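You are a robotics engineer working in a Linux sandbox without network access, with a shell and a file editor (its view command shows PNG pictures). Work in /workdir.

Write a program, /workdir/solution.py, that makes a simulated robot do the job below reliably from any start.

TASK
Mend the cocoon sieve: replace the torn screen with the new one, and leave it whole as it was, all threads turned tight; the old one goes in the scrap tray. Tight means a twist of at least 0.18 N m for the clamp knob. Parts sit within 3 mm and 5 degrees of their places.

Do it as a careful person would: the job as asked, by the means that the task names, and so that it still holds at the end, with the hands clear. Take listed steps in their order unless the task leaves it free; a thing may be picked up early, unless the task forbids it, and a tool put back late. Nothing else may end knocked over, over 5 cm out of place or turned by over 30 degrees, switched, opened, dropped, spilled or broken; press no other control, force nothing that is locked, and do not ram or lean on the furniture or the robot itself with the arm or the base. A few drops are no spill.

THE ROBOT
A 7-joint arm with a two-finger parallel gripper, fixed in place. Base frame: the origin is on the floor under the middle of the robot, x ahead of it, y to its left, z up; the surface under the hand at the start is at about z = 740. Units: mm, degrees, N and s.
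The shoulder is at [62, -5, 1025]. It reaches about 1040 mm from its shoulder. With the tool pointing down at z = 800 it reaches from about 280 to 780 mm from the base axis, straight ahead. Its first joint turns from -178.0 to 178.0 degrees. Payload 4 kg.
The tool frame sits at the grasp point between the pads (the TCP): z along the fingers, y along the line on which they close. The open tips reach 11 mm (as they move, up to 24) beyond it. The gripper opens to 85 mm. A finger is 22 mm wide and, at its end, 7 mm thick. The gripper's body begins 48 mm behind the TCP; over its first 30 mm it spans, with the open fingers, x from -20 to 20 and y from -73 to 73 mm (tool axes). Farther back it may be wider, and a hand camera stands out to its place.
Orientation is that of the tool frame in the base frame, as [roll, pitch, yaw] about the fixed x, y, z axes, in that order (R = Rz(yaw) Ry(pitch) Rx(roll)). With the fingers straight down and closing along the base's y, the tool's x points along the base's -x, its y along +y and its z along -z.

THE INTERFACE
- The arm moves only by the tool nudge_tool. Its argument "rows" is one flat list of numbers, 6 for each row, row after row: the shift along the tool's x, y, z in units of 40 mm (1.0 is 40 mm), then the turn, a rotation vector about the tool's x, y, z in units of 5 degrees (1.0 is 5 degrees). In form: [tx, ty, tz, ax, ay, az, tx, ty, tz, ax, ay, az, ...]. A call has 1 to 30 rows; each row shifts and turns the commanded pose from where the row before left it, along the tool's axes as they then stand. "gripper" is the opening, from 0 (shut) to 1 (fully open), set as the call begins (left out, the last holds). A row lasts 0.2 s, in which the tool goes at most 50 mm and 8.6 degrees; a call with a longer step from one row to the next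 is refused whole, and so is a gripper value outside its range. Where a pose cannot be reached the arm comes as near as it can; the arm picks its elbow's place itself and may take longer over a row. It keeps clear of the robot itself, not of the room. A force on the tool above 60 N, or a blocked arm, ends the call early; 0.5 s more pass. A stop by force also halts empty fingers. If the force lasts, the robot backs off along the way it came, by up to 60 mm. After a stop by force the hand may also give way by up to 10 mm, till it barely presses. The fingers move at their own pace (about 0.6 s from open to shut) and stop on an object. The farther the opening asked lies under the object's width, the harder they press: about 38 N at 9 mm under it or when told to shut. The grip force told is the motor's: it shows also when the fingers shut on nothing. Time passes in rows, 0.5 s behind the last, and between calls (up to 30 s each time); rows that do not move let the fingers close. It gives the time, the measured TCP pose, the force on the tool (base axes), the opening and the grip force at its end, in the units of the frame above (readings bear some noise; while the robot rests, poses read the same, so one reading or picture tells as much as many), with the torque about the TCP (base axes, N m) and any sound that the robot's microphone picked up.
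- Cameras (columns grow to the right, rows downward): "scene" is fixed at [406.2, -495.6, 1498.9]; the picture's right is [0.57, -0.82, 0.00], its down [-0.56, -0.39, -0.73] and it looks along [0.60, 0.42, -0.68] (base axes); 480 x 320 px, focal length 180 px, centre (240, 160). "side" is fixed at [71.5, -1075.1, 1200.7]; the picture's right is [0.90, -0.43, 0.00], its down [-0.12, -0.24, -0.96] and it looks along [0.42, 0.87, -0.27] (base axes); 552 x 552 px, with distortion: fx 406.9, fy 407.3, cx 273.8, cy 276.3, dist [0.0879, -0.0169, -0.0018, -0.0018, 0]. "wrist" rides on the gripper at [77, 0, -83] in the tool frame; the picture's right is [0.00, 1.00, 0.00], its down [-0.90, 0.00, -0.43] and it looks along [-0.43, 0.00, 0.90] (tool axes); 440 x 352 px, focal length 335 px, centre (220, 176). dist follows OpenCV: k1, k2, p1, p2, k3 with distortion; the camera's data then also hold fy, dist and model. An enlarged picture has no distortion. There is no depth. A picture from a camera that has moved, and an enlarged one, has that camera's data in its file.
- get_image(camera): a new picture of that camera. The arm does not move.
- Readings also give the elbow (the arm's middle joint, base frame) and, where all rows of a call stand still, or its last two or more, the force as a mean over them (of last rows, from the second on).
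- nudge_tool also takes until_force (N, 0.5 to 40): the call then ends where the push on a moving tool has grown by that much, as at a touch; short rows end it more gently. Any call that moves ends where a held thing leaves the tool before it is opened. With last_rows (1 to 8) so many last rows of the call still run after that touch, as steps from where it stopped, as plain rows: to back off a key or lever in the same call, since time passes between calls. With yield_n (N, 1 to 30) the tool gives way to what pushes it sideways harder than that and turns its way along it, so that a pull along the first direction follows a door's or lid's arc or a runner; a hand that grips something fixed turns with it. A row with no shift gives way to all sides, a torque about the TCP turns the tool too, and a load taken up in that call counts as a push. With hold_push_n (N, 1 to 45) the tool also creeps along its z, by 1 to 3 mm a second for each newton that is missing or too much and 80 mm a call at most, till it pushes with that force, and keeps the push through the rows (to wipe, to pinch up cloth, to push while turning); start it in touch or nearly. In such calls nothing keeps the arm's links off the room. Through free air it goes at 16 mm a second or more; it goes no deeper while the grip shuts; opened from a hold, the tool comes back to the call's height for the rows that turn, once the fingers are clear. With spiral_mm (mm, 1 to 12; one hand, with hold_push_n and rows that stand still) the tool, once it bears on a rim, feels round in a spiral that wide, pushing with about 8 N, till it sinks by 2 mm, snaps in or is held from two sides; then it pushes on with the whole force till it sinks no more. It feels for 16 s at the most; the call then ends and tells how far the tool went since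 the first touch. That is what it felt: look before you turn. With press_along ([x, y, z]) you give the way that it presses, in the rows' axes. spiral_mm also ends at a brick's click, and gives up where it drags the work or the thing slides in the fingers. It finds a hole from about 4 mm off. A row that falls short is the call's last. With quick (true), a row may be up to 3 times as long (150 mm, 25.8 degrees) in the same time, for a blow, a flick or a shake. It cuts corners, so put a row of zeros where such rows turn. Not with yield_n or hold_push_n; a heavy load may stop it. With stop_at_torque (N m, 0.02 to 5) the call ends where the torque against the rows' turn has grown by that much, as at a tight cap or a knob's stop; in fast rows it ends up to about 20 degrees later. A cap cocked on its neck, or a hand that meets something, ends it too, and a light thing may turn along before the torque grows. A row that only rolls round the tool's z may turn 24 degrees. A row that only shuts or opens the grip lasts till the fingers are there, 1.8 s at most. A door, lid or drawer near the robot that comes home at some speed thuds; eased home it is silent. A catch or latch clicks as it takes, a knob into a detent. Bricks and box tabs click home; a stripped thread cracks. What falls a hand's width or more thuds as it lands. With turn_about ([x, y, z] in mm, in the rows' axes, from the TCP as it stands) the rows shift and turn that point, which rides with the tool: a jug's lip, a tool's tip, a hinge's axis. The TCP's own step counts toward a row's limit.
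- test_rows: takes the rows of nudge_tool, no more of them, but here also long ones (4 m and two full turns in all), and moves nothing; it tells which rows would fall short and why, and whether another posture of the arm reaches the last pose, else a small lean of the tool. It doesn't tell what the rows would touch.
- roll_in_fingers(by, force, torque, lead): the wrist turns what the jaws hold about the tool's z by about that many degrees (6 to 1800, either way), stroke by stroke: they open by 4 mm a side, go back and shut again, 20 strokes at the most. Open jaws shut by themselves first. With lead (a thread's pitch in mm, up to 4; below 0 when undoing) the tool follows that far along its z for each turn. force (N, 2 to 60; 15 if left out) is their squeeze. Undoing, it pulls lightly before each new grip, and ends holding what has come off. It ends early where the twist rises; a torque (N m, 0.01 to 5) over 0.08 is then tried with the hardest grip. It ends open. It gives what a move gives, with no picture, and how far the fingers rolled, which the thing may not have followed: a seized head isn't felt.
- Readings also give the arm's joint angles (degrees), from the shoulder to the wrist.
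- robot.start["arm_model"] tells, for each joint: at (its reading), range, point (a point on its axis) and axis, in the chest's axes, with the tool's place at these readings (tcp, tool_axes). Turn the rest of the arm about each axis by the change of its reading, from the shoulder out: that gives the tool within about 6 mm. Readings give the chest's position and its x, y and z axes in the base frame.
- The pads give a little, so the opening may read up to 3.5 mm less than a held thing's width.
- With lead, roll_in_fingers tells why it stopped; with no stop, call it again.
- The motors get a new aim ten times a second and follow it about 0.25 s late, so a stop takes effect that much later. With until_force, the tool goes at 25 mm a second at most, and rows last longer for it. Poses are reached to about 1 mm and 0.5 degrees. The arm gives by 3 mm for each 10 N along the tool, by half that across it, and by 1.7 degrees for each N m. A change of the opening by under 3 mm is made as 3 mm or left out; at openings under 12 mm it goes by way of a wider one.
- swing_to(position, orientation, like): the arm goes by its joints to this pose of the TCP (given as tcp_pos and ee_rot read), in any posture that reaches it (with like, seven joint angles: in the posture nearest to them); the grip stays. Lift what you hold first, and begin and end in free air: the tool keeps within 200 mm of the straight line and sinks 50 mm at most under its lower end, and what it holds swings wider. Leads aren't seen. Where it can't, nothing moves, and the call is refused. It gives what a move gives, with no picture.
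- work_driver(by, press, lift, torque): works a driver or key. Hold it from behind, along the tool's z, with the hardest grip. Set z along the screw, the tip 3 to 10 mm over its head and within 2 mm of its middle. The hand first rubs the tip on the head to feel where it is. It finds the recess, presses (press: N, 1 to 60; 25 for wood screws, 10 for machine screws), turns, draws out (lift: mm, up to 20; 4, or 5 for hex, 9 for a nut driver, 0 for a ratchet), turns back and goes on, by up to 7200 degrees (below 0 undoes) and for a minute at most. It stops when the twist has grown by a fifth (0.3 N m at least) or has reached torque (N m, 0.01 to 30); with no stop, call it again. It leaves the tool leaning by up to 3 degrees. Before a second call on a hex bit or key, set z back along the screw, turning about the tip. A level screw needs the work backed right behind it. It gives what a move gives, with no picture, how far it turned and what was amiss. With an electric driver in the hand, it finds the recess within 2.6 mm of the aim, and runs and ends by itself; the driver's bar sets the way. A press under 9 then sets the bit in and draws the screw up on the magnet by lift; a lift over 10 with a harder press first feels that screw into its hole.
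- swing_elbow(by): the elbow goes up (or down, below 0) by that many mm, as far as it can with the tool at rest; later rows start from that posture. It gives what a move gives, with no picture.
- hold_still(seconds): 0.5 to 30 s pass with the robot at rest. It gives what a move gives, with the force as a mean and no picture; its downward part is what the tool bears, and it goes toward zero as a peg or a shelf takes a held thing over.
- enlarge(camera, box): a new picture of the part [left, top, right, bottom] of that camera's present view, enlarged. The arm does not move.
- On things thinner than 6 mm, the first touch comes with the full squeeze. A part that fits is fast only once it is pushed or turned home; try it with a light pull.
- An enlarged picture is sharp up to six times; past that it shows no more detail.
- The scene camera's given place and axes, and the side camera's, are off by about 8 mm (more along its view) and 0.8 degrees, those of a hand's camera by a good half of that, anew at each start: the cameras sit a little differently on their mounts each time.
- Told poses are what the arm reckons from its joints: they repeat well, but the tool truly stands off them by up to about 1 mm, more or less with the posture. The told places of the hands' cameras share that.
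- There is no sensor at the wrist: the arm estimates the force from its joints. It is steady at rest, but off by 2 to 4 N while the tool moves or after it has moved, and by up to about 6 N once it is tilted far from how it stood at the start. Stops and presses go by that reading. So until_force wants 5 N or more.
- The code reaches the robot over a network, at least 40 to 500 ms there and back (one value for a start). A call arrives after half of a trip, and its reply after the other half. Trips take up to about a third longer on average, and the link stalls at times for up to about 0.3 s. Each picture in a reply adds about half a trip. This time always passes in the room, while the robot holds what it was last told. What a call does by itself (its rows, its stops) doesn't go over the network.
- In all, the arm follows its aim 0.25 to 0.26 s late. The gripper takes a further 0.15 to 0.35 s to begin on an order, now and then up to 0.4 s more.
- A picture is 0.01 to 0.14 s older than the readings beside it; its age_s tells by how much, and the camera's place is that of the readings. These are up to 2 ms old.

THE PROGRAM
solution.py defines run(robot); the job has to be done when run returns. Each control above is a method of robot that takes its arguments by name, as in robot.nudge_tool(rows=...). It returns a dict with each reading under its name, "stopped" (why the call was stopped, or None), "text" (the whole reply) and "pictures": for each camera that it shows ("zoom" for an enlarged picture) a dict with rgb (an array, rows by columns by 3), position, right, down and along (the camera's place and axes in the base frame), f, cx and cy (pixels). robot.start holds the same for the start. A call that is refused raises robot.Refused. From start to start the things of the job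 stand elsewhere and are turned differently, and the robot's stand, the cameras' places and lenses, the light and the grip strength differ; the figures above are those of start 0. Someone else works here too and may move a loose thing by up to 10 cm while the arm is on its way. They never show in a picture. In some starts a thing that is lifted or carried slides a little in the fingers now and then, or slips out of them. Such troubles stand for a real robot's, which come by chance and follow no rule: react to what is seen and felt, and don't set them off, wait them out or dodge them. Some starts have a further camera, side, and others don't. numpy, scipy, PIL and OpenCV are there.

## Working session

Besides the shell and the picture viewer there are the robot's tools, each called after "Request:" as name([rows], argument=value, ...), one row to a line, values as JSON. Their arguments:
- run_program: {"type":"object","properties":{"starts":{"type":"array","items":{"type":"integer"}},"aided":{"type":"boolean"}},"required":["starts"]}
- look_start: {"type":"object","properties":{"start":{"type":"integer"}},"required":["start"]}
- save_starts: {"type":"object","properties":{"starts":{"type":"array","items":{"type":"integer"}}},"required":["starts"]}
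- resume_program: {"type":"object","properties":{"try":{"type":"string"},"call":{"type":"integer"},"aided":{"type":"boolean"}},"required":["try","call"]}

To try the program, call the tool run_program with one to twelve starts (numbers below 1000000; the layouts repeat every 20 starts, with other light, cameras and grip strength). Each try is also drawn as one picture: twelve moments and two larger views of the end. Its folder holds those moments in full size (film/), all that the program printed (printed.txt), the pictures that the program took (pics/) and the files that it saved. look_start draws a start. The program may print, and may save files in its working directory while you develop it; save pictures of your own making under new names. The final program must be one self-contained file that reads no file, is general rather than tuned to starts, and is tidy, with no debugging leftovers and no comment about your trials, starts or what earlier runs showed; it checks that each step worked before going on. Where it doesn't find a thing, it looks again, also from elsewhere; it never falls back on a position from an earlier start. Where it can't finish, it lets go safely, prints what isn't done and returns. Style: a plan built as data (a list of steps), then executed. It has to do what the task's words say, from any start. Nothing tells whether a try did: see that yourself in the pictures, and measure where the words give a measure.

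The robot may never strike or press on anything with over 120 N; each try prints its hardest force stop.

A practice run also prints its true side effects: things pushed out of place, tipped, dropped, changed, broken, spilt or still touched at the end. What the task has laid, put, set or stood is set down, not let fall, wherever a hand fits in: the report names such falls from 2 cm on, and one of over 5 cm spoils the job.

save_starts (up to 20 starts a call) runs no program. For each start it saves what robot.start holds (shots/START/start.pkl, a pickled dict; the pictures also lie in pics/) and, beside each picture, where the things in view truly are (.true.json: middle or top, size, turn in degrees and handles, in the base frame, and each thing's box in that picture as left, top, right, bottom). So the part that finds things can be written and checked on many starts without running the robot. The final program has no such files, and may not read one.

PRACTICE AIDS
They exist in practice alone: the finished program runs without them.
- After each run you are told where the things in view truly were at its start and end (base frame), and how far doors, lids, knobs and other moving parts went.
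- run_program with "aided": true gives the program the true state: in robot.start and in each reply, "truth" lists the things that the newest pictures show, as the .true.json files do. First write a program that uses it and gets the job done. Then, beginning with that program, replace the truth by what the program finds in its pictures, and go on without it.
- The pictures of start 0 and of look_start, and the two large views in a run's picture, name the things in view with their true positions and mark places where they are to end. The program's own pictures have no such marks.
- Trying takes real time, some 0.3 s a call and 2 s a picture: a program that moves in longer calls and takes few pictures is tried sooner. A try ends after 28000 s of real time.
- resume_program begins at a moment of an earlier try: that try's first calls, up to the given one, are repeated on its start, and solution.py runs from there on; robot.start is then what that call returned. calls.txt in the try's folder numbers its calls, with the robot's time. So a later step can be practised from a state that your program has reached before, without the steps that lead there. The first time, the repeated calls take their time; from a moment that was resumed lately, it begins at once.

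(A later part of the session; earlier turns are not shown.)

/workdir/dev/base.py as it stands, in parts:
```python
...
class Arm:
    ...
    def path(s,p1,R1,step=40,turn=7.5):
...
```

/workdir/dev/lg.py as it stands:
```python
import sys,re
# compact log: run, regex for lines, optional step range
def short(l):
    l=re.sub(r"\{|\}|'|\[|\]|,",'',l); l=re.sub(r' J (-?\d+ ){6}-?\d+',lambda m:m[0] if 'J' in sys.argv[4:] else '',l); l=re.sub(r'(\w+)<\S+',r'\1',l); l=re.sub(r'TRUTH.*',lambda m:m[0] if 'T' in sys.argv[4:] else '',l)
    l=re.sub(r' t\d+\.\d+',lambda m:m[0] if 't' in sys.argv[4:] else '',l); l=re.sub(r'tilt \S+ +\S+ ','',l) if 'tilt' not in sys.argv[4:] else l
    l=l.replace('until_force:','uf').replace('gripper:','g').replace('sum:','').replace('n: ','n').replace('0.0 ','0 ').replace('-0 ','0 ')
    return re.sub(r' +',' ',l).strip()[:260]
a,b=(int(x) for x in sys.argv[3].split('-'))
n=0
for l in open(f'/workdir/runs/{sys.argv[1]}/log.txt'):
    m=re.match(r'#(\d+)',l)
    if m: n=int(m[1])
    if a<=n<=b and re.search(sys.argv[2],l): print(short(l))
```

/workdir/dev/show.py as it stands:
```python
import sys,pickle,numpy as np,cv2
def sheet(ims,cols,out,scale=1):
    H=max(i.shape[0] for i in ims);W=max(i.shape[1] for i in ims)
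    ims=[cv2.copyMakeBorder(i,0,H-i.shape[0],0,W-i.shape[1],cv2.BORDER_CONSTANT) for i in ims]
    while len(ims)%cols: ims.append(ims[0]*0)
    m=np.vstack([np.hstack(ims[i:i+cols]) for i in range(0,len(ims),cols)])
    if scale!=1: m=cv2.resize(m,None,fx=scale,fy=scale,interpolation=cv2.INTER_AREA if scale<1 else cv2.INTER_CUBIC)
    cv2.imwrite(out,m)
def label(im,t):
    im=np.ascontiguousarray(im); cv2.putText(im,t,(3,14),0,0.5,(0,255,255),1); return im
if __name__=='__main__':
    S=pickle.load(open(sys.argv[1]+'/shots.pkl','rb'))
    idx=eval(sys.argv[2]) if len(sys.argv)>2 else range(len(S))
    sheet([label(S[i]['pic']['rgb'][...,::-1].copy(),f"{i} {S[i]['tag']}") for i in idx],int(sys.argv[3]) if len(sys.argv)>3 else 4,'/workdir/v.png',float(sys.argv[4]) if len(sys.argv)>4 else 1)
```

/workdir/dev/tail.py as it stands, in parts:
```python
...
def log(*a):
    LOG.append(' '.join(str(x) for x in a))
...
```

Request:
run_program(starts=[61,62,67,71,73,76], aided=true)

```text
start 61: the program ran to its end; ended at 1408 s after 313 calls; force stops 0; side effects: none; picture: runs/017_start61/film.png
truly, at the start (base frame, mm): sieve pan middle [663.0, -157.0, 809.0], turned 173.0 degrees; new screen middle [738.0, -347.0, 751.0], turned -85.0 degrees; green screen middle [663.0, -157.0, 817.0], turned 173.0 degrees; yellow screen middle [663.0, -157.0, 839.0], turned 173.0 degrees; clamp frame middle [663.0, -157.0, 858.0], turned 173.0 degrees; clamp knob middle [755.0, -169.0, 873.0], turned 173.0 degrees; clamp knob middle [570.0, -145.0, 873.0], turned 173.0 degrees; torn screen middle [663.0, -157.0, 795.0], turned 173.0 degrees; scrap tray top [715.0, 128.0, 744.0], turned -85.0 degrees; scrap tray middle [715.0, 128.0, 757.0], turned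 -85.0 degrees
truly, at the end (base frame, mm): sieve pan middle [655.0, -155.0, 809.0], turned 172.0 degrees; new screen middle [655.0, -155.0, 795.0], turned 172.0 degrees; green screen middle [655.0, -155.0, 817.0], turned 172.0 degrees; yellow screen middle [655.0, -154.0, 839.0], turned 172.0 degrees; clamp frame middle [654.0, -154.0, 858.0], turned 172.0 degrees; clamp knob middle [747.0, -168.0, 873.0], turned -169.0 degrees; clamp knob middle [563.0, -142.0, 873.0], turned -116.0 degrees; torn screen middle [715.0, 127.0, 755.0], turned -85.0 degrees; scrap tray top [715.0, 128.0, 744.0], turned -85.0 degrees; scrap tray middle [715.0, 128.0, 757.0], turned -85.0 degrees
Trouble: the green screen sticks on the studs.
DONE

start 62: the program ran to its end; ended at 1356 s after 265 calls; force stops 0; side effects: none; picture: runs/017_start62/film.png
truly, at the start (base frame, mm): sieve pan middle [543.0, -275.0, 809.0], turned -164.0 degrees; new screen middle [745.0, -567.0, 751.0], turned -98.0 degrees; green screen middle [543.0, -275.0, 817.0], turned -164.0 degrees; yellow screen middle [543.0, -275.0, 839.0], turned -164.0 degrees; clamp frame middle [543.0, -275.0, 858.0], turned -164.0 degrees; clamp knob middle [632.0, -249.0, 873.0], turned -164.0 degrees; clamp knob middle [453.0, -300.0, 873.0], turned -164.0 degrees; torn screen middle [543.0, -275.0, 795.0], turned -164.0 degrees; scrap tray top [653.0, 71.0, 744.0], turned -108.0 degrees; scrap tray middle [653.0, 71.0, 757.0], turned -108.0 degrees
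truly, at the end (base frame, mm): sieve pan middle [545.0, -286.0, 809.0], turned -176.0 degrees; new screen middle [544.0, -286.0, 795.0], turned -175.0 degrees; green screen middle [545.0, -286.0, 817.0], turned -176.0 degrees; yellow screen middle [545.0, -285.0, 839.0], turned -176.0 degrees; clamp frame middle [544.0, -285.0, 858.0], turned -176.0 degrees; clamp knob middle [638.0, -279.0, 873.0], turned -43.0 degrees; clamp knob middle [452.0, -292.0, 873.0], turned -166.0 degrees; torn screen middle [653.0, 70.0, 755.0], turned -107.0 degrees; scrap tray top [653.0, 71.0, 744.0], turned -108.0 degrees
DONE

start 67: the program ran to its end; ended at 1466 s after 298 calls; force stops 0; side effects: none; picture: runs/017_start67/film.png
truly, at the start (base frame, mm): sieve pan middle [563.0, 51.0, 809.0], turned -171.0 degrees; new screen middle [814.0, -463.0, 751.0], turned -97.0 degrees; green screen middle [563.0, 51.0, 817.0], turned -171.0 degrees; yellow screen middle [563.0, 51.0, 839.0], turned -171.0 degrees; clamp frame middle [563.0, 51.0, 858.0], turned -171.0 degrees; clamp knob middle [655.0, 66.0, 873.0], turned -171.0 degrees; clamp knob middle [471.0, 37.0, 873.0], turned -171.0 degrees; torn screen middle [563.0, 51.0, 795.0], turned -171.0 degrees; scrap tray top [800.0, 102.0, 744.0], turned -86.0 degrees
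truly, at the end (base frame, mm): sieve pan middle [565.0, 45.0, 809.0], turned -176.0 degrees; new screen middle [564.0, 45.0, 795.0], turned -175.0 degrees; green screen middle [565.0, 45.0, 817.0], turned -175.0 degrees; yellow screen middle [566.0, 46.0, 839.0], turned -176.0 degrees; clamp frame middle [564.0, 45.0, 858.0], turned -175.0 degrees; clamp knob middle [658.0, 52.0, 873.0], turned 129.0 degrees; clamp knob middle [473.0, 38.0, 873.0], turned -78.0 degrees; torn screen middle [806.0, 102.0, 755.0], turned -86.0 degrees; scrap tray top [800.0, 102.0, 744.0], turned -86.0 degrees; scrap tray middle [800.0, 102.0, 757.0], turned -86.0 degrees
Trouble: the scrap tray is not where it should be.
DONE

start 71: the program ran to its end; ended at 1113 s after 326 calls; force stops 0; side effects: none; picture: runs/017_start71/film.png
truly, at the start (base frame, mm): sieve pan middle [690.0, -298.0, 809.0], turned 177.0 degrees; new screen middle [846.0, -588.0, 751.0], turned -98.0 degrees; green screen middle [690.0, -298.0, 817.0], turned 177.0 degrees; yellow screen middle [690.0, -298.0, 839.0], turned 177.0 degrees; clamp frame middle [690.0, -298.0, 858.0], turned 177.0 degrees; clamp knob middle [783.0, -303.0, 873.0], turned 177.0 degrees; clamp knob middle [597.0, -292.0, 873.0], turned 177.0 degrees; torn screen middle [690.0, -298.0, 795.0], turned 177.0 degrees; scrap tray top [740.0, -1.0, 744.0], turned -111.0 degrees
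truly, at the end (base frame, mm): sieve pan middle [593.0, -249.0, 809.0], turned 178.0 degrees; new screen middle [593.0, -248.0, 795.0], turned 178.0 degrees; green screen middle [570.0, -456.0, 751.0], turned 73.0 degrees; yellow screen middle [510.0, 72.0, 751.0], turned 179.0 degrees; clamp frame middle [474.0, -84.0, 748.0], turned 178.0 degrees; clamp knob middle [474.0, -361.0, 747.0], turned 137.0 degrees; clamp knob middle [415.0, -252.0, 747.0], turned 142.0 degrees; torn screen middle [741.0, -1.0, 755.0], turned -110.0 degrees; scrap tray top [740.0, -1.0, 744.0], turned -111.0 degrees
Trouble: the fingers missed the green screen.
Trouble: the green screen sticks on the studs.
Trouble: the green screen sticks on the studs.
Trouble: the green screen sticks on the studs.
FAILED Trouble('gave up at step 12')

start 73: the program ran to its end; ended at 1157 s after 386 calls; force stops 0; side effects: none; picture: runs/017_start73/film.png
truly, at the start (base frame, mm): sieve pan middle [339.0, 55.0, 809.0], turned -139.0 degrees; new screen middle [699.0, -376.0, 751.0], turned -93.0 degrees; green screen middle [339.0, 55.0, 817.0], turned -139.0 degrees; yellow screen middle [339.0, 55.0, 839.0], turned -139.0 degrees; clamp frame middle [339.0, 55.0, 858.0], turned -139.0 degrees; clamp knob middle [410.0, 116.0, 873.0], turned -139.0 degrees; clamp knob middle [269.0, -5.0, 873.0], turned -139.0 degrees; torn screen middle [339.0, 55.0, 795.0], turned -139.0 degrees; scrap tray top [614.0, -7.0, 744.0], turned -82.0 degrees; scrap tray middle [614.0, -7.0, 757.0], turned -82.0 degrees
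truly, at the end (base frame, mm): sieve pan middle [328.0, 50.0, 809.0], turned -141.0 degrees; new screen middle [328.0, 51.0, 795.0], turned -141.0 degrees; green screen middle [327.0, 51.0, 817.0], turned -141.0 degrees; yellow screen middle [327.0, 50.0, 839.0], turned -141.0 degrees; clamp frame middle [327.0, 50.0, 858.0], turned -141.0 degrees; clamp knob middle [402.0, 217.0, 747.0], turned -99.0 degrees; clamp knob middle [245.0, -231.0, 747.0], turned -38.0 degrees; torn screen middle [616.0, -7.0, 755.0], turned 98.0 degrees; scrap tray top [614.0, -7.0, 744.0], turned -82.0 degrees; scrap tray middle [614.0, -7.0, 757.0], turned -82.0 degrees
Trouble: the clamp frame sticks on the studs.
Trouble: the first clamp knob has slid in the fingers.
Trouble: the first clamp knob has slid in the fingers.
Trouble: the first clamp knob has slid in the fingers.
Trouble: the first clamp knob has slid in the fingers.
FAILED Trouble('gave up at step 15')

start 76: the program ran to its end; ended at 984 s after 286 calls; force stops 0; side effects: none; picture: runs/017_start76/film.png
truly, at the start (base frame, mm): sieve pan middle [664.0, -136.0, 809.0], turned 166.0 degrees; new screen middle [757.0, -390.0, 751.0], turned -83.0 degrees; green screen middle [664.0, -136.0, 817.0], turned 166.0 degrees; yellow screen middle [664.0, -136.0, 839.0], turned 166.0 degrees; clamp frame middle [664.0, -136.0, 858.0], turned 166.0 degrees; clamp knob middle [754.0, -158.0, 873.0], turned 166.0 degrees; clamp knob middle [574.0, -114.0, 873.0], turned 166.0 degrees; torn screen middle [664.0, -136.0, 795.0], turned 166.0 degrees; scrap tray top [712.0, 170.0, 744.0], turned -103.0 degrees
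truly, at the end (base frame, mm): sieve pan middle [625.0, -126.0, 809.0], turned 165.0 degrees; new screen middle [626.0, -125.0, 795.0], turned 165.0 degrees; green screen middle [625.0, -125.0, 817.0], turned 165.0 degrees; yellow screen middle [625.0, -125.0, 839.0], turned 165.0 degrees; clamp frame middle [626.0, -125.0, 858.0], turned 165.0 degrees; clamp knob middle [701.0, -24.0, 747.0], turned -61.0 degrees; clamp knob middle [450.0, -108.0, 747.0], turned 124.0 degrees; torn screen middle [713.0, 169.0, 755.0], turned -102.0 degrees; scrap tray top [712.0, 170.0, 744.0], turned -103.0 degrees
Trouble: the first clamp knob is out of reach.
Trouble: the first clamp knob is out of reach.
Trouble: the first clamp knob is out of reach.
Trouble: the first clamp knob is out of reach.
FAILED Trouble('gave up at step 15')
```

```bash
cd /workdir; for s in 61 62 67; do echo "== $s"; awk '/step 15/{f=1} f' runs/017_start$s/log.txt | grep "STOP\|rise\|TROUBLE\|slid\|spiral" | sed -E "s/[][{}',]//g; s/ J( -?[0-9]+){7}//; s/<[a-z_<]+//" | cut -c1-290; done; grep -o "^#[0-9]* \|sieve pan [^;]*" runs/017_start62/log.txt | grep -B1 "sieve pan" | grep -v "^--" | paste - - | tr '\n' ' '
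```

```text
== 61
      check_hold slid -0.07  0.5  -0.38  0.   -0.   -0.  
#274 t1159.4 wind roll_in_fingers by: 720 lead: 1.0 force: 20 torque: 0.3 717.4 -155.6 892.7 -179.4 -1.1 -38.0 F 0.4 -0.3 -1.0 M 0.07 -0.05 0.07 w 41.3 STOP the twist at the wrist rose to the torque asked for fingers rolled: 74.0 strokes: 3 stopped: the twist at the wrist rose to the torqu
      gauge rise -0.62
      check_hold slid  0.05  0.51 -0.44  0.    0.   -0.  
#291 t1193.2 set_on_stud  until_force: 6.0 n: 15 sum: 0.2 0.8 21.9 0.2 0.2 0.0 531.3 -135.6 904.9 -179.6 0.0 43.9 F -0.1 0.6 -0.5 M -0.02 0.18 0.13 w 28.1 STOP stopped in row 15: the force on the tool changed by as much as was asked; the commanded po 
#292 t1197.4 set_on_stud  hold_push_n: 8 spiral_mm: 4 n: 5 sum: 0.0 0.0 0.0 0.0 0.0 0.0 532.7 -136.7 898.2 -179.9 -0.2 43.8 F 0.1 -0.3 0.9 M 0.06 -0.05 0.14 w 28.1 STOP stopped in row 5: it sank and bears again or is held from two sides; the commanded pose i the tool went since the first t
#296 t1381.9 wind roll_in_fingers by: 720 lead: 1.0 force: 20 torque: 0.3 532.3 -135.8 895.7 -178.8 0.6 -116.5 F 1.2 -0.1 -2.3 M 0.05 0.17 0.12 w 41.6 STOP the twist at the wrist rose to the torque asked for fingers rolled: 37.0 strokes: 2 stopped: the twist at the wrist rose to the torque
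      gauge rise -0.39
#303 t1393.5 travel  gripper: 24 n: 7 sum: 41.3 -33.1 -0.5 0.1 0.2 50.2 559.6 -88.1 947.5 -179.8 -0.3 -6.2 F -1.2 -2.3 -0.6 M 0.4 -0.22 0.15 w 23.5  
#305 t1395.4 close_on  n: 5 sum: 88.5 -0.9 50.7 -0.2 -0.3 0.0 647.5 -96.2 896.2 -179.7 0.1 -6.0 F -1.6 0.4 -0.3 M 0.01 -0.1 0.1 w 23.5  
#306 t1397.6 close_on  until_force: 6.0 n: 7 sum: 0.1 0.8 19.5 -0.3 0.1 0.1 647.6 -96.8 876.7 179.6 0.1 -6.0 F 0.5 0.1 -1.5 M 0.02 0.13 0.04 w 23.5  
#307 t1398.9 close_on  gripper: 0 n: 1 sum: 0.0 0.0 0.0 0.0 0.0 0.0 647.6 -95.9 876.5 179.7 0.2 -6.0 F 0.5 0.9 -1.4 M 0.21 0.07 0.09 w 8.1  
#308 t1401.2 slide_sieve  until_force: 25 n: 8 sum: 38.9 6.7 -0.1 0.0 0.0 0.0 680.2 -106.5 876.1 179.8 0.9 -7.3 F -12.0 4.6 -3.0 M -0.08 -0.1 -0.45 w 8.4  
#309 t1403.4 let_go  gripper: 24 n: 1 sum: 0.0 0.0 0.0 0.0 0.0 0.0 680.2 -107.0 876.1 179.9 0.8 -7.8 F -1.3 1.1 -2.5 M -0.12 -0.17 -0.04 w 24.0  
#310 t1404.6 let_go  n: 2 sum: -0.4 0.1 -30.0 0.0 0.0 0.0 684.8 -107.6 906.9 179.7 0.0 -6.3 F 0.8 -0.8 -2.4 M 0.27 0.1 0.02 w 24.0  
#311 t1406.2 travel  gripper: 24 n: 4 sum: -94.8 -1.4 -39.8 0.3 0.0 1.0 590.9 -94.7 946.7 -180.0 -0.1 -7.1 F 1.4 0.2 -1.2 M 0.07 0.19 0.1 w 24.0  
#312 pic77 look  TRUTH sieve pan 655.0 -155.0 809.0 172.0 0; new screen 655.0 -155.0 795.0 172.0 0; green screen 655.0 -155.0 817.0 172.0 0; yellow screen 655.0 -154.0 839.0 172.0 0; clamp frame 654.0 -154.0 858.0 172.0 0; clamp knob 747.0 -168.0 873.0 -169.0 0; clamp knob 563.0 -142.0 873
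== 62
      check_hold slid  0.7  -0.14  0.37  0.   -0.    0.  
#236 t1110.6 wind roll_in_fingers by: 720 lead: 1.0 force: 20 torque: 0.3 644.3 -259.7 889.8 179.9 -0.3 -105.1 F -0.1 -0.2 -0.2 M 0.18 0.12 -0.16 w 40.8 STOP the twist at the wrist rose to the torque asked for fingers rolled: 200.0 strokes: 3 stopped: the twist at the wrist rose to the tor
      gauge rise -0.00
      check_hold slid 0.3  0.13 0.07 0.   0.   0.  
#253 t1142.9 set_on_stud  until_force: 6.0 n: 15 sum: 0.3 -0.1 21.8 -0.1 -0.2 0.1 457.4 -295.7 904.9 179.8 0.1 23.4 F -0.3 0.8 0.9 M 0.04 -0.07 -0.18 w 27.3 STOP stopped in row 12: the force on the tool changed by as much as was asked; the commanded po 
#254 t1160.7 set_on_stud  hold_push_n: 8 spiral_mm: 4 n: 5 sum: 0.0 0.0 0.0 0.0 0.0 0.0 452.1 -291.7 897.7 178.9 -0.1 20.0 F 2.7 -8.8 6.3 M -0.07 0.07 -0.17 w 27.3  the tool went since the first touch: -6.1 3.9 -0.5
#258 t1345.6 wind roll_in_fingers by: 720 lead: 1.0 force: 20 torque: 0.3 453.4 -292.4 890.6 178.8 -0.6 -151.5 F 0.2 -0.7 0.3 M 0.05 0.11 -0.05 w 40.8 STOP the twist at the wrist rose to the torque asked for fingers rolled: 37.0 strokes: 2 stopped: the twist at the wrist rose to the torque
      gauge rise 0.01
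== 67
      check_hold slid  0.21  0.14 -0.24 -0.   -0.    0.  
#265 t1032.1 set_on_stud  until_force: 6.0 n: 15 sum: 0.1 0.3 22.3 0.0 -0.1 0.3 654.4 67.8 904.1 180.0 -0.1 66.2 F -3.4 0.0 2.5 M -0.08 -0.7 -0.05 w 27.3 STOP stopped in row 14: the force on the tool changed by as much as was asked; the commanded po 
#266 t1034.9 set_on_stud  hold_push_n: 8 spiral_mm: 4 n: 5 sum: 0.0 0.0 0.0 0.0 0.0 0.0 654.3 67.3 897.9 -179.8 0.1 66.3 F -2.1 0.4 3.0 M -0.18 -0.62 -0.01 w 27.3 STOP stopped in row 5: it sank and bears again or is held from two sides; the commanded pose i the tool went since the first to
#270 t1234.3 wind roll_in_fingers by: 720 lead: 1.0 force: 20 torque: 0.3 655.2 62.0 889.9 -179.5 0.8 -74.4 F -4.4 -0.2 1.5 M 0.07 -0.9 -0.06 w 41.3 STOP the twist at the wrist rose to the torque asked for fingers rolled: 176.0 strokes: 3 stopped: the twist at the wrist rose to the torque 
      gauge rise 0.15
      check_hold slid -0.12  0.17 -1.    0.    0.    0.  
#287 t1270.7 set_on_stud  until_force: 6.0 n: 14 sum: 0.5 0.2 20.7 0.2 0.2 0.0 473.0 38.0 899.2 -179.9 -0.3 65.1 F -3.1 0.3 1.4 M 0.04 -0.66 0.11 w 28.1 STOP stopped in row 14: the force on the tool changed by as much as was asked; the commanded po 
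#291 t1453.9 wind roll_in_fingers by: 720 lead: 1.0 force: 20 torque: 0.3 472.2 38.1 894.8 -179.6 0.9 -132.2 F -2.5 0.7 1.6 M -0.03 -0.51 0.03 w 40.8 STOP the twist at the wrist rose to the torque asked for fingers rolled: 12.0 strokes: 2 stopped: the twist at the wrist rose to the torque 
      gauge rise 0.09
#4 	sieve pan 543.0 -275.0 809.0 -164.0 0 #91 	sieve pan 542.0 -275.0 809.0 -164.0 0 #154 	sieve pan [ 540.49 -275.44  784.2 ] yaw 15.57 tilt [0. 0.] s 0.47 sieve pan [ 542.1  -275.26  784.2 ] yaw 15.73 tilt [-0. -0.] q 1.00	#240  sieve pan 550.0 -281.0 809.0 -171.0 0	#262  sieve pan 545.0 -286.0 809.0 -176.0 0	 
```

```bash
cd /workdir; for s in 61 62 67; do echo "== $s"; awk '/step 15/{f=1} f' runs/017_start$s/log.txt | grep " wind<" | sed -E "s/[][{}',]//g; s/wind<.*torque: 0.3//; s/STOP the twist at the wrist rose to the torque asked for/STOP/; s/stopped: .*//" | cut -c1-200; done; python3 - <<'E'
import pickle,sys
sys.path.insert(0,'dev')
m=pickle.load(open('runs/017_start62/meta.pkl','rb'))['meta']
print([t for t in m[-1]['truth'] if 'knob' in t['name']])
E
```

```text
== 61
#271 t1012.9  716.6 -155.0 895.8 -179.7 0.7 -133.5 F 0.5 0.8 -0.8 M -0.11 0.13 0.03 w 41.3 J -8 59 18 39 -16 83 -114  fingers rolled: 720.0 strokes: 5
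#272 t1072.9  716.6 -154.9 895.0 -179.2 0.8 -134.1 F 0.1 -1.0 -2.2 M 0.12 0.1 0.11 w 41.3 J -7 58 21 40 -18 82 -113  fingers rolled: 720.0 strokes: 5
#273 t1133.0  716.3 -155.0 892.8 -179.2 0.7 -134.5 F 0.9 -0.8 -1.3 M 0.11 0.2 0.01 w 41.3 J -7 59 22 40 -19 82 -113  fingers rolled: 720.0 strokes: 5
#274 t1159.4  717.4 -155.6 892.7 -179.4 -1.1 -38.0 F 0.4 -0.3 -1.0 M 0.07 -0.05 0.07 w 41.3 J -12 58 5 40 -4 81 -23 STOP fingers rolled: 74.0 strokes: 3 
#293 t1247.7  532.9 -136.1 897.2 -179.5 0.4 -136.6 F 1.2 0.1 0.2 M 0.02 0.22 0.03 w 41.6 J 7 36 37 92 -24 60 -99  fingers rolled: 720.0 strokes: 5
#294 t1307.3  532.7 -135.7 896.1 -179.5 0.4 -136.6 F 0.0 0.8 -1.9 M -0.04 0.11 0.02 w 41.6 J 6 36 36 92 -24 60 -100  fingers rolled: 720.0 strokes: 5
#295 t1367.3  532.8 -135.6 895.4 -179.2 0.6 -136.5 F 0.1 -1.4 -1.5 M 0.19 0.04 0.1 w 42.1 J 6 35 36 92 -24 59 -100  fingers rolled: 720.0 strokes: 5
#296 t1381.9  532.3 -135.8 895.7 -178.8 0.6 -116.5 F 1.2 -0.1 -2.3 M 0.05 0.17 0.12 w 41.6 J 3 34 31 93 -20 57 -83 STOP fingers rolled: 37.0 strokes: 2 
== 62
#233 t958.6  632.0 -249.8 896.2 -179.8 -0.2 -144.1 F 0.7 -0.4 0.1 M 0.0 0.22 0.15 w 40.8 J -12 51 27 57 -21 76 -109  fingers rolled: 720.0 strokes: 5
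#234 t1017.6  632.4 -250.2 894.6 179.2 -0.5 -144.5 F -0.2 0.6 1.6 M 0.08 0.09 -0.14 w 41.1 J -12 52 29 55 -23 78 -108  fingers rolled: 720.0 strokes: 5
#235 t1077.8  632.8 -250.5 892.7 179.0 -0.7 -144.0 F 0.3 -0.8 0.0 M 0.14 -0.04 -0.05 w 41.1 J -12 53 29 55 -23 78 -108  fingers rolled: 720.0 strokes: 5
#236 t1110.6  644.3 -259.7 889.8 179.9 -0.3 -105.1 F -0.1 -0.2 -0.2 M 0.18 0.12 -0.16 w 40.8 J -16 53 20 52 -16 77 -73 STOP fingers rolled: 200.0 strokes: 3 
#255 t1211.1  452.9 -292.6 894.5 179.8 -0.4 -159.8 F -1.0 -0.9 1.1 M 0.13 -0.19 -0.04 w 40.8 J -11 38 42 91 -27 62 -100  fingers rolled: 720.0 strokes: 5
#256 t1270.2  453.0 -292.8 893.6 179.1 -0.6 -160.3 F 0.2 -0.1 0.5 M -0.01 -0.12 0.0 w 40.8 J -12 38 42 91 -27 63 -100  fingers rolled: 720.0 strokes: 5
#257 t1330.2  452.0 -293.2 890.4 178.8 -0.9 -160.6 F 0.6 -0.5 -0.1 M 0.12 0.14 0.0 w 40.8 J -12 38 41 91 -27 63 -100  fingers rolled: 720.0 strokes: 5
#258 t1345.6  453.4 -292.4 890.6 178.8 -0.6 -151.5 F 0.2 -0.7 0.3 M 0.05 0.11 -0.05 w 40.8 J -13 38 39 90 -26 62 -93 STOP fingers rolled: 37.0 strokes: 2 
== 67
#267 t1084.4  654.1 67.3 894.5 179.6 0.1 -113.7 F -2.7 0.6 2.3 M -0.24 -0.51 0.0 w 40.8 J 18 48 25 65 -19 72 -108  fingers rolled: 720.0 strokes: 5
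#268 t1143.9  654.1 67.1 892.1 179.7 0.7 -114.0 F -3.2 1.3 1.3 M -0.27 -0.56 0.01 w 40.8 J 18 48 25 66 -20 71 -107  fingers rolled: 720.0 strokes: 5
#269 t1203.1  653.8 67.0 890.0 -179.2 1.0 -113.5 F -1.6 0.4 0.7 M -0.02 -0.3 0.06 w 40.8 J 18 47 25 67 -20 69 -107  fingers rolled: 720.0 strokes: 5
#270 t1234.3  655.2 62.0 889.9 -179.5 0.8 -74.4 F -4.4 -0.2 1.5 M 0.07 -0.9 -0.06 w 41.3 J 13 47 16 66 -13 69 -72 STOP fingers rolled: 176.0 strokes: 3 
#288 t1320.8  472.4 37.9 897.0 -179.7 0.4 -114.8 F -3.2 1.3 2.1 M -0.27 -0.5 -0.02 w 41.6 J 34 28 41 107 -23 53 -97  fingers rolled: 720.0 strokes: 5
#289 t1380.8  471.9 38.2 896.0 -178.9 0.6 -115.1 F -3.7 -0.7 1.3 M 0.24 -0.56 -0.06 w 41.6 J 35 27 41 108 -23 52 -97  fingers rolled: 720.0 strokes: 6
#290 t1441.6  472.1 37.8 894.7 -179.0 0.6 -114.5 F -2.6 -0.7 1.4 M -0.03 -0.53 0.01 w 41.3 J 36 28 43 108 -24 52 -96  fingers rolled: 720.0 strokes: 6
#291 t1453.9  472.2 38.1 894.8 -179.6 0.9 -132.2 F -2.5 0.7 1.6 M -0.03 -0.51 0.03 w 40.8 J 38 29 47 108 -27 54 -110 STOP fingers rolled: 12.0 strokes: 2 
[{'name': 'clamp knob', 'centre': [638.0, -279.0, 873.0], 'size': [28.0, 28.0, 15.0], 'yaw': -43.0, 'tilt': 0, 'foot_top_z': [866.0, 881.0]}, {'name': 'clamp knob', 'centre': [452.0, -292.0, 873.0], 'size': [28.0, 28.0, 15.0], 'yaw': -166.0, 'tilt': 0, 'foot_top_z': [866.0, 881.0]}]
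```

```bash
cd /workdir; for s in 71 61 73; do echo "== $s"; grep -n "TROUBLE" runs/017_start$s/log.txt | cut -c1-80; done; awk '/step 12/{f=1} f' runs/017_start71/log.txt | grep -v "spot\|survey\|sweep" | grep "fit \(green\|new\)\|slid\|slip_on\|err\|TROUBLE\|close_on.*gripper" | sed -E "s/[][{}',]//g; s/ J( -?[0-9]+){7}//; s/<[a-z_<]+//; s/TRUTH.*(green screen [^;]*).*/T \1/; s/ +/ /g" | cut -c1-175 | head -60
```

```text
== 71
305:!!!! TROUBLE the fingers missed the green screen
359:!!!! TROUBLE the green screen sticks on the studs
423:!!!! TROUBLE the green screen sticks on the studs
487:!!!! TROUBLE the green screen sticks on the studs
500:!!!! TROUBLE gave up at step 12
== 61
284:!!!! TROUBLE the green screen sticks on the studs
== 73
164:!!!! TROUBLE the arm refused a move (it found no way there; nothing moved)
342:!!!! TROUBLE the clamp frame sticks on the studs
426:!!!! TROUBLE the first clamp knob has slid in the fingers
476:!!!! TROUBLE the first clamp knob has slid in the fingers
526:!!!! TROUBLE the first clamp knob has slid in the fingers
576:!!!! TROUBLE the first clamp knob has slid in the fingers
589:!!!! TROUBLE gave up at step 15
 fit green screen 570.25 228.46 762.22 yaw -1.97 tilt 0. -0. q 1.00
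#198 t824.3 close_on gripper: 0 n: 1 sum: 0.0 0.0 0.0 0.0 0.0 0.0 590.1 279.0 772.7 179.6 -0.1 -2.0 F 1.8 0.1 0.5 M -0.14 0.14 -0.01 w 0.0 
!!!! TROUBLE the fingers missed the green screen
 fit green screen 642.88 267.98 762.24 yaw -2.49 tilt 0. 0. q 1.00
#222 t874.1 close_on gripper: 0 n: 1 sum: 0.0 0.0 0.0 0.0 0.0 0.0 658.4 216.8 773.2 179.7 0.0 -2.7 F 1.3 -1.0 1.4 M -0.03 -0.04 0.11 w 8.2 
 fit green screen 603.69 -121.72 934.06 yaw -2.61 tilt -0.03 -0.02 q 1.00
 check_hold slid 0.35 -0.05 0.08 0. -0.05 0.07
 fit new screen 593.21 -247.4 806.18 yaw -1.68 tilt -0. 0. q 0.89
#227 t881.8 travel n: 5 sum: -4.4 125.4 15.9 0.0 0.0 -0.9 609.3 -299.4 927.9 -179.9 0.1 -2.0 F 0.5 0.7 -0.6 M -0.36 -0.07 -0.04 w 8.2 
 err -0. -0.53 -0.95 0.1 0.05 -0.24
#228 pic61 look T green screen 593.0 -248.0 906.0 178.0 0
 fit green screen 593.75 -247.38 916.78 yaw -1.92 tilt 0.13 0.03 q 1.00
 check_hold slid 0.31 0.04 -0.19 0. -0.09 0.08
#229 t888.6 slip_on until_force: 15 n: 30 sum: -0.6 0.3 17.4 -0.1 0.0 -0.2 608.3 -299.2 910.7 -179.8 0.2 -1.9 F 1.3 -0.8 -1.2 M -0.09 -0.03 0.03 w 8.2 
#230 t895.2 slip_on until_force: 15 n: 30 sum: 0.0 -0.7 3.8 0.0 0.0 0.0 608.4 -299.2 906.7 179.9 0.0 -1.8 F 2.7 -2.5 -0.4 M -0.23 0.06 0.09 w 8.2 
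#231 t896.8 slip_on until_force: 15 n: 5 sum: -0.2 -0.8 0.6 0.0 0.0 0.0 608.4 -299.2 906.3 179.9 0.1 -1.8 F 2.7 -2.6 -0.6 M -0.17 0.07 0.06 w 8.2 
 err -0.45 -1.45 0.44 -0.1 0.01 -0.04
#232 t898.4 slip_on until_force: 8 n: 18 sum: 1.1 -0.3 68.7 0.1 0.0 0.0 608.5 -299.1 897.3 179.9 0.0 -1.8 F 0.8 -3.9 1.4 M -0.06 -0.2 0.11 w 8.2 STOP stopped in row 5: the for
 err -0.85 -0.14 59.69 -0.1 -0.09 -0.04
!!!! TROUBLE the green screen sticks on the studs
 fit green screen 569.37 -455.85 761.88 yaw -107.26 tilt -0. -0. q 0.99
 fit green screen 569.48 -455.93 762.11 yaw -107.20 tilt 0. 0. q 1.00
#264 t965.1 close_on gripper: 0 n: 1 sum: 0.0 0.0 0.0 0.0 0.0 0.0 515.6 -458.5 773.7 -180.0 0.1 -107.2 F 1.6 0.2 0.7 M -0.11 0.05 0.26 w 8.2 
 fit green screen 603.19 -121.23 932.42 yaw -3.04 tilt -0.26 -0.03 q 1.00
 check_hold slid 0.48 -0.01 -0.55 -0. -0.05 0.04
 fit new screen 593.14 -247.6 806.18 yaw -1.69 tilt -0. 0.01 q 0.91
#269 t973.1 travel n: 5 sum: -3.3 126.5 14.9 0.2 0.0 -1.4 609.3 -300.0 929.6 -180.0 0.0 -1.7 F 1.0 -0.5 -0.2 M -0.1 0.11 0.17 w 8.2 
 err 0.18 -0.9 0.12 -0. -0.05 0.03
#270 pic74 look T green screen 593.0 -249.0 907.0 178.0 0
 fit green screen 593.52 -248.24 918.42 yaw -1.72 tilt 0.04 -0.12 q 1.00
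 check_hold slid 0.48 0.03 -0.65 -0. -0.1 0.03
#271 t980.0 slip_on until_force: 15 n: 30 sum: -1.6 -1.1 19.1 0.0 -0.1 0.0 608.5 -298.9 910.2 179.9 -0.1 -1.7 F 1.9 -2.0 -1.0 M -0.16 -0.05 0.12 w 8.2 
#272 t986.5 slip_on until_force: 15 n: 30 sum: 1.9 -0.7 3.7 0.0 0.0 0.0 609.8 -299.0 907.2 179.9 0.0 -1.7 F -0.1 -1.8 -0.2 M -0.3 -0.03 0.15 w 8.2 
#273 t988.3 slip_on until_force: 15 n: 6 sum: -1.2 0.0 0.8 0.0 0.0 0.0 608.8 -298.9 906.0 179.8 0.0 -1.7 F 2.1 -2.7 0.6 M -0.33 0.06 0.22 w 8.2 
 err 0.17 -0.96 -0.3 -0.2 -0.1 0.02
#274 t989.9 slip_on until_force: 8 n: 17 sum: 0.4 0.1 67.9 0.2 -0.1 0.0 608.4 -299.2 898.4 179.9 0.0 -1.7 F 0.9 -1.0 0.3 M -0.39 0.03 0.16 w 8.2 STOP stopped in row 5: the for
 err -0.73 -0.06 60.35 -0.1 -0.1 0.02
!!!! TROUBLE the green screen sticks on the studs
 fit green screen 463.12 -636.28 762.12 yaw 178.52 tilt -0. 0. q 1.00
 fit green screen 463.06 -636.2 762.11 yaw 178.47 tilt -0. 0. q 1.00
#306 t1065.7 close_on gripper: 0 n: 1 sum: 0.0 0.0 0.0 0.0 0.0 0.0 446.0 -584.5 772.5 -179.7 -0.1 178.4 F 1.1 0.2 0.4 M -0.1 0.01 0.14 w 8.2 
 fit green screen 601.99 -121.39 936.44 yaw -2.92 tilt 0.31 -0.19 q 1.00
 check_hold slid 0.06 0.07 1.04 -0. -0.04 0.05
 fit new screen 593.01 -247.54 806.07 yaw -1.68 tilt -0. -0. q 0.89
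#311 t1075.6 travel n: 5 sum: -2.3 126.2 17.9 -0.3 -0.2 -1.3 609.8 -299.9 928.3 179.6 0.2 -1.5 F 1.2 -0.2 1.0 M -0.15 0.09 0.03 w 8.2 
 err 0.39 -0.78 0.41 -0.4 0.17 0.24
#312 pic87 look T green screen 593.0 -249.0 907.0 178.0 1
 fit green screen 593.36 -248. 918.38 yaw -1.52 tilt -0.27 0.1 q 1.00
 check_hold slid 0.03 0.15 0.85 -0. -0.09 0.05
#313 t1082.4 slip_on until_force: 15 n: 30 sum: -1.7 -0.9 19.2 0.3 0.1 0.2 608.7 -299.0 909.3 179.9 0.1 -1.7 F 3.7 -2.4 -1.3 M -0.12 0.14 0.16 w 8.2 
#314 t1089.0 slip_on until_force: 15 n: 30 sum: 1.8 -0.6 3.8 0.0 0.0 0.0 610.0 -299.1 905.1 180.0 0.2 -1.7 F 0.4 -2.9 -0.7 M -0.15 0.0 0.14 w 8.2 
#315 t1090.7 slip_on until_force: 15 n: 6 sum: -1.1 -0.1 0.7 0.0 0.0 0.0 608.8 -299.0 904.8 180.0 0.2 -1.6 F 0.9 -2.2 -0.5 M -0.21 0.09 0.11 w 8.2 
 err -0.15 -1. -0.01 0. 0.11 0.13
#316 t1092.4 slip_on until_force: 8 n: 18 sum: 0.8 0.2 68.2 0.0 0.1 0.1 608.6 -299.2 895.8 -179.8 0.0 -1.7 F 1.4 -3.1 -0.3 M -0.19 -0.14 0.11 w 8.2 STOP stopped in row 5: the 
 err -0.85 0. 59.24 0.2 -0.09 0.03
!!!! TROUBLE the green screen sticks on the studs
 fit green screen 570.96 -454.54 762.08 yaw -106.70 tilt -0. 0. q 1.00
!!!! TROUBLE gave up at step 12
```

```bash
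cd /workdir; python3 dev/lg.py 017_start71 '.' 232-241 T | cut -c1-200; python3 dev/pics.py 2 2 017_start71:60,61
```

```text
#232 slip_on uf 8 n18 1.1 -0.3 68.7 0.1 0 0 608.5 -299.1 897.3 179.9 0 -1.8 F 0.8 -3.9 1.4 M -0.06 -0.2 0.11 w 8.2 STOP stopped in row 5: the force on the tool changed by as much as was asked; the com
err -0.85 -0.14 59.69 -0.1 -0.09 -0.04
!!!! TROUBLE the green screen sticks on the studs
#233 free_hand g 0 n1 0 0 0 0 0 0 608.5 -299.1 897.3 179.9 0 -1.8 F 0.7 -3.9 1.6 M -0.05 -0.18 0.12 w 8.2
#234 free_hand uf 15 n10 0 0.1 -47.8 0 0 0 607.9 -298.1 945.5 -180 0.1 -1.9 F -0.5 1.0 -2.2 M -0.31 -0.17 -0.01 w 8.2
#235 travel n18 60.5 156.3 127.3 0.2 0 105.0 516.6 -458.6 817.8 180 0 -106.8 F 0 1.2 0.7 M -0.39 -0.09 0.08 w 8.2
#236 set_down uf 6.0 n9 -0.3 0.7 41.7 0 -0.1 0.1 516.6 -457.4 775.7 180 0 -106.7 F -1.1 -0.3 1.0 M 0.01 -0.31 0.18 w 8.2
#237 set_down uf 5 n5 0.9 0.4 4.1 0 -0.1 0.2 515.0 -458.4 773.0 -179.9 0.1 -107.2 F -0.1 0.5 4.4 M 0.37 -0.23 0.21 w 8.2
#238 let_go g 24 n1 0 0 0 0 0 0 514.9 -458.3 771.9 -179.9 0.1 -107.2 F -0.3 0.5 2.0 M -0.07 -0.22 0.13 w 24.5
#239 let_go n2 -0.1 -0.1 -30 0 0 0 514.9 -458.4 802.1 -179.9 0.1 -107.2 F 0.6 0.9 -0.5 M -0.23 -0.08 0.07 w 24.5
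#240 travel g 24 n10 -90.5 -0.9 -40.7 -0.1 0.1 -0.4 542.9 -372.6 843.4 179.9 0.2 -106.6 F 1.0 0.7 0.9 M -0.12 0.02 0.12 w 24.5
#241 pic62 look TRUTH green screen 569.0 -456.0 751.0 73.0 0
spot green screen 570.35 -455.65 762.1 yaw -106.82 s 0.35
fit green screen 569.37 -455.85 761.88 yaw -107.26 q 0.99
```

View /workdir/v.png

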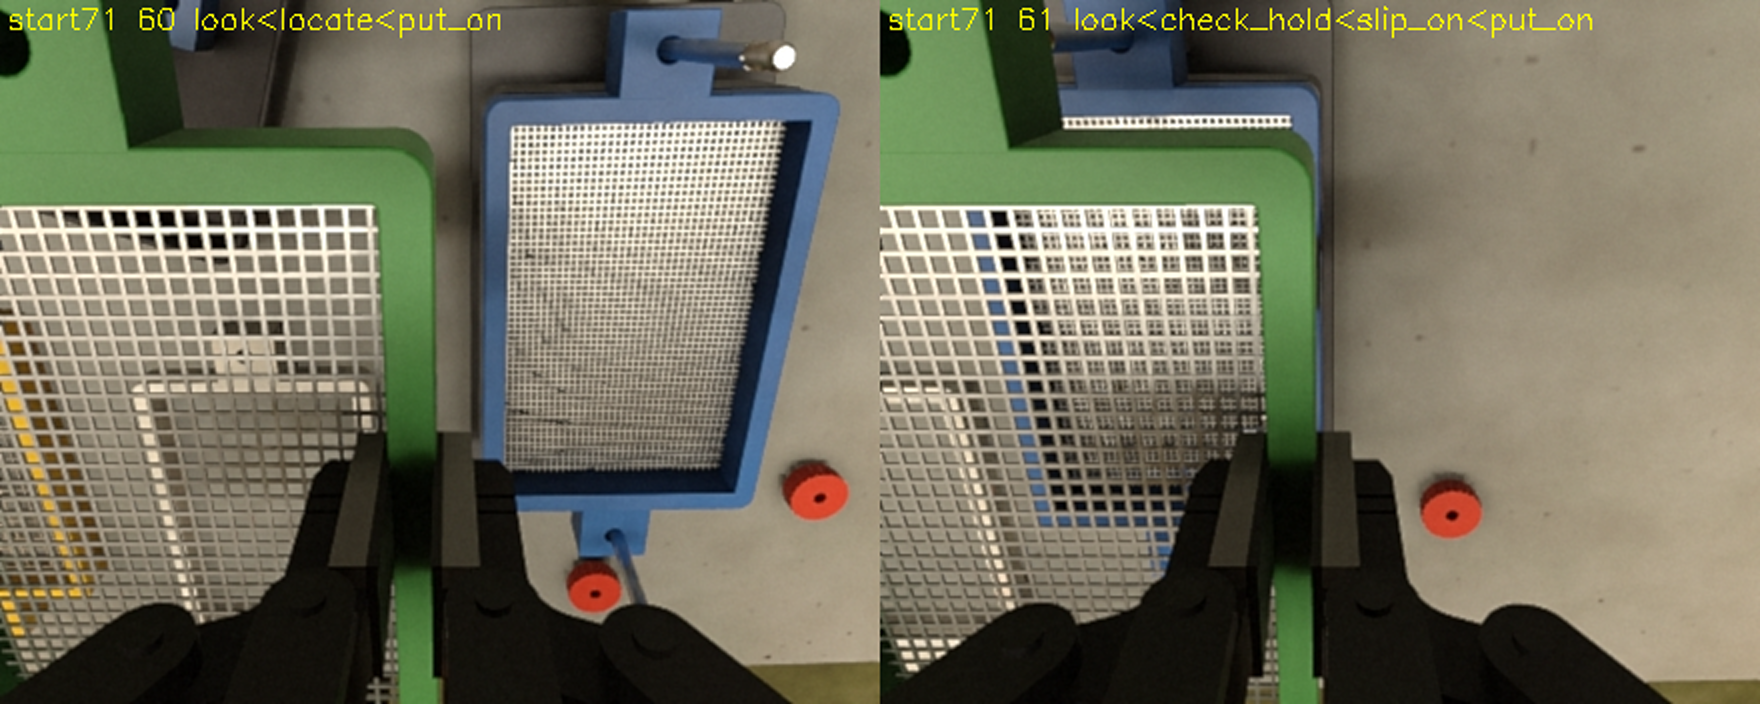

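```bash
cd /workdir; python3 - <<'E'
import cv2,glob,re,numpy as np
f=sorted(glob.glob('runs/017_start71/pics/*_wrist.png'))[1:]
im=cv2.imread(f[60])[5:55,315:415]
ims=[cv2.resize(im,None,fx=8,fy=8,interpolation=cv2.INTER_CUBIC)]
cv2.imwrite('v.png',np.vstack(ims))
seat={'new':66,'green':88,'yellow':110,'clamp':126};H={'new':22,'green':22,'yellow':22,'clamp':16}
for run in sorted(glob.glob('runs/01[37]_*')):
    L=open(run+'/log.txt').read().split('\n')
    for i,l in enumerate(L):
        m=re.search(r'TROUBLE the (\w+) (screen|frame) (sticks|does not go)',l)
        if m:
            e=re.search(r'err \[ *(\S+) +(\S+) +([-\d.]+)',L[i-1]); tips=138+H[m[1]]-seat[m[1]]
            z=float(e[3])+(-1.5 if m[3]=='sticks' else tips-8)
            print(run[5:],m[1],m[3],'past tips %.1f'%(tips-z),re.search(r'F \[.*?\] M \[.*?\]',L[i-2])[0])
E
```

```text
013_start41 green sticks past tips 14.9 F [1.9, 1.7, 0.8] M [-0.41, 0.18, -0.06]
013_start41 green sticks past tips 14.7 F [0.5, 0.8, 0.4] M [-0.35, 0.1, -0.02]
013_start41 green sticks past tips 15.0 F [1.2, 2.6, 1.5] M [-0.41, 0.21, 0.0]
013_start41 yellow sticks past tips 15.5 F [1.2, 2.9, -1.2] M [-0.46, 0.26, 0.05]
013_start41 yellow sticks past tips 15.0 F [1.7, 0.9, -0.1] M [-0.24, 0.31, -0.04]
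013_start41 yellow sticks past tips 15.2 F [0.8, 2.2, -0.3] M [-0.44, 0.18, -0.06]
013_start41 clamp does not go past tips 0.0 F [2.0, 2.4, 0.0] M [-0.48, 0.33, -0.05]
013_start41 clamp sticks past tips 15.1 F [1.1, 2.4, -1.0] M [-0.36, 0.24, -0.08]
013_start41 clamp does not go past tips 0.1 F [3.1, 3.8, -0.4] M [-0.64, 0.55, -0.06]
013_start41 clamp does not go past tips -0.5 F [0.9, 3.8, 0.0] M [-0.6, 0.17, -0.17]
013_start42 green sticks past tips 26.1 F [0.7, 1.2, -0.2] M [-0.02, -0.13, 0.12]
013_start42 clamp sticks past tips 14.6 F [0.6, 1.0, 0.9] M [0.11, 0.12, 0.11]
013_start42 clamp sticks past tips 23.2 F [0.6, 1.9, 1.2] M [0.05, 0.41, -0.13]
013_start47 clamp sticks past tips 14.2 F [-3.7, 0.8, 1.8] M [0.29, -0.34, 0.1]
013_start47 clamp sticks past tips 21.0 F [-0.1, 1.6, 2.1] M [-0.06, -0.17, 0.11]
013_start47 clamp sticks past tips 16.1 F [-1.9, 1.3, -1.0] M [-0.12, -0.18, 0.04]
013_start47 clamp sticks past tips 16.4 F [-3.4, 1.2, 0.7] M [-0.27, -0.44, 0.09]
013_start51 green sticks past tips 15.5 F [-2.1, 0.1, 0.5] M [-0.05, -0.15, -0.09]
013_start51 yellow sticks past tips 14.2 F [-2.6, 0.0, 1.3] M [-0.03, -0.32, -0.01]
013_start51 yellow sticks past tips 14.6 F [-3.2, -0.3, -1.6] M [0.12, -0.49, -0.09]
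013_start51 yellow sticks past tips 14.3 F [-0.5, 0.4, 0.1] M [-0.1, 0.16, -0.09]
013_start51 yellow sticks past tips 13.9 F [-2.5, 0.3, -0.7] M [-0.1, -0.19, -0.18]
017_start61 green sticks past tips 14.5 F [0.0, -0.4, -0.9] M [-0.13, -0.01, -0.06]
017_start71 green sticks past tips 13.8 F [0.8, -3.9, 1.4] M [-0.06, -0.2, 0.11]
017_start71 green sticks past tips 13.1 F [0.9, -1.0, 0.3] M [-0.39, 0.03, 0.16]
017_start71 green sticks past tips 14.3 F [1.4, -3.1, -0.3] M [-0.19, -0.14, 0.11]
017_start73 clamp sticks past tips 14.3 F [2.7, -1.7, -0.7] M [0.07, 0.1, 0.01]
```

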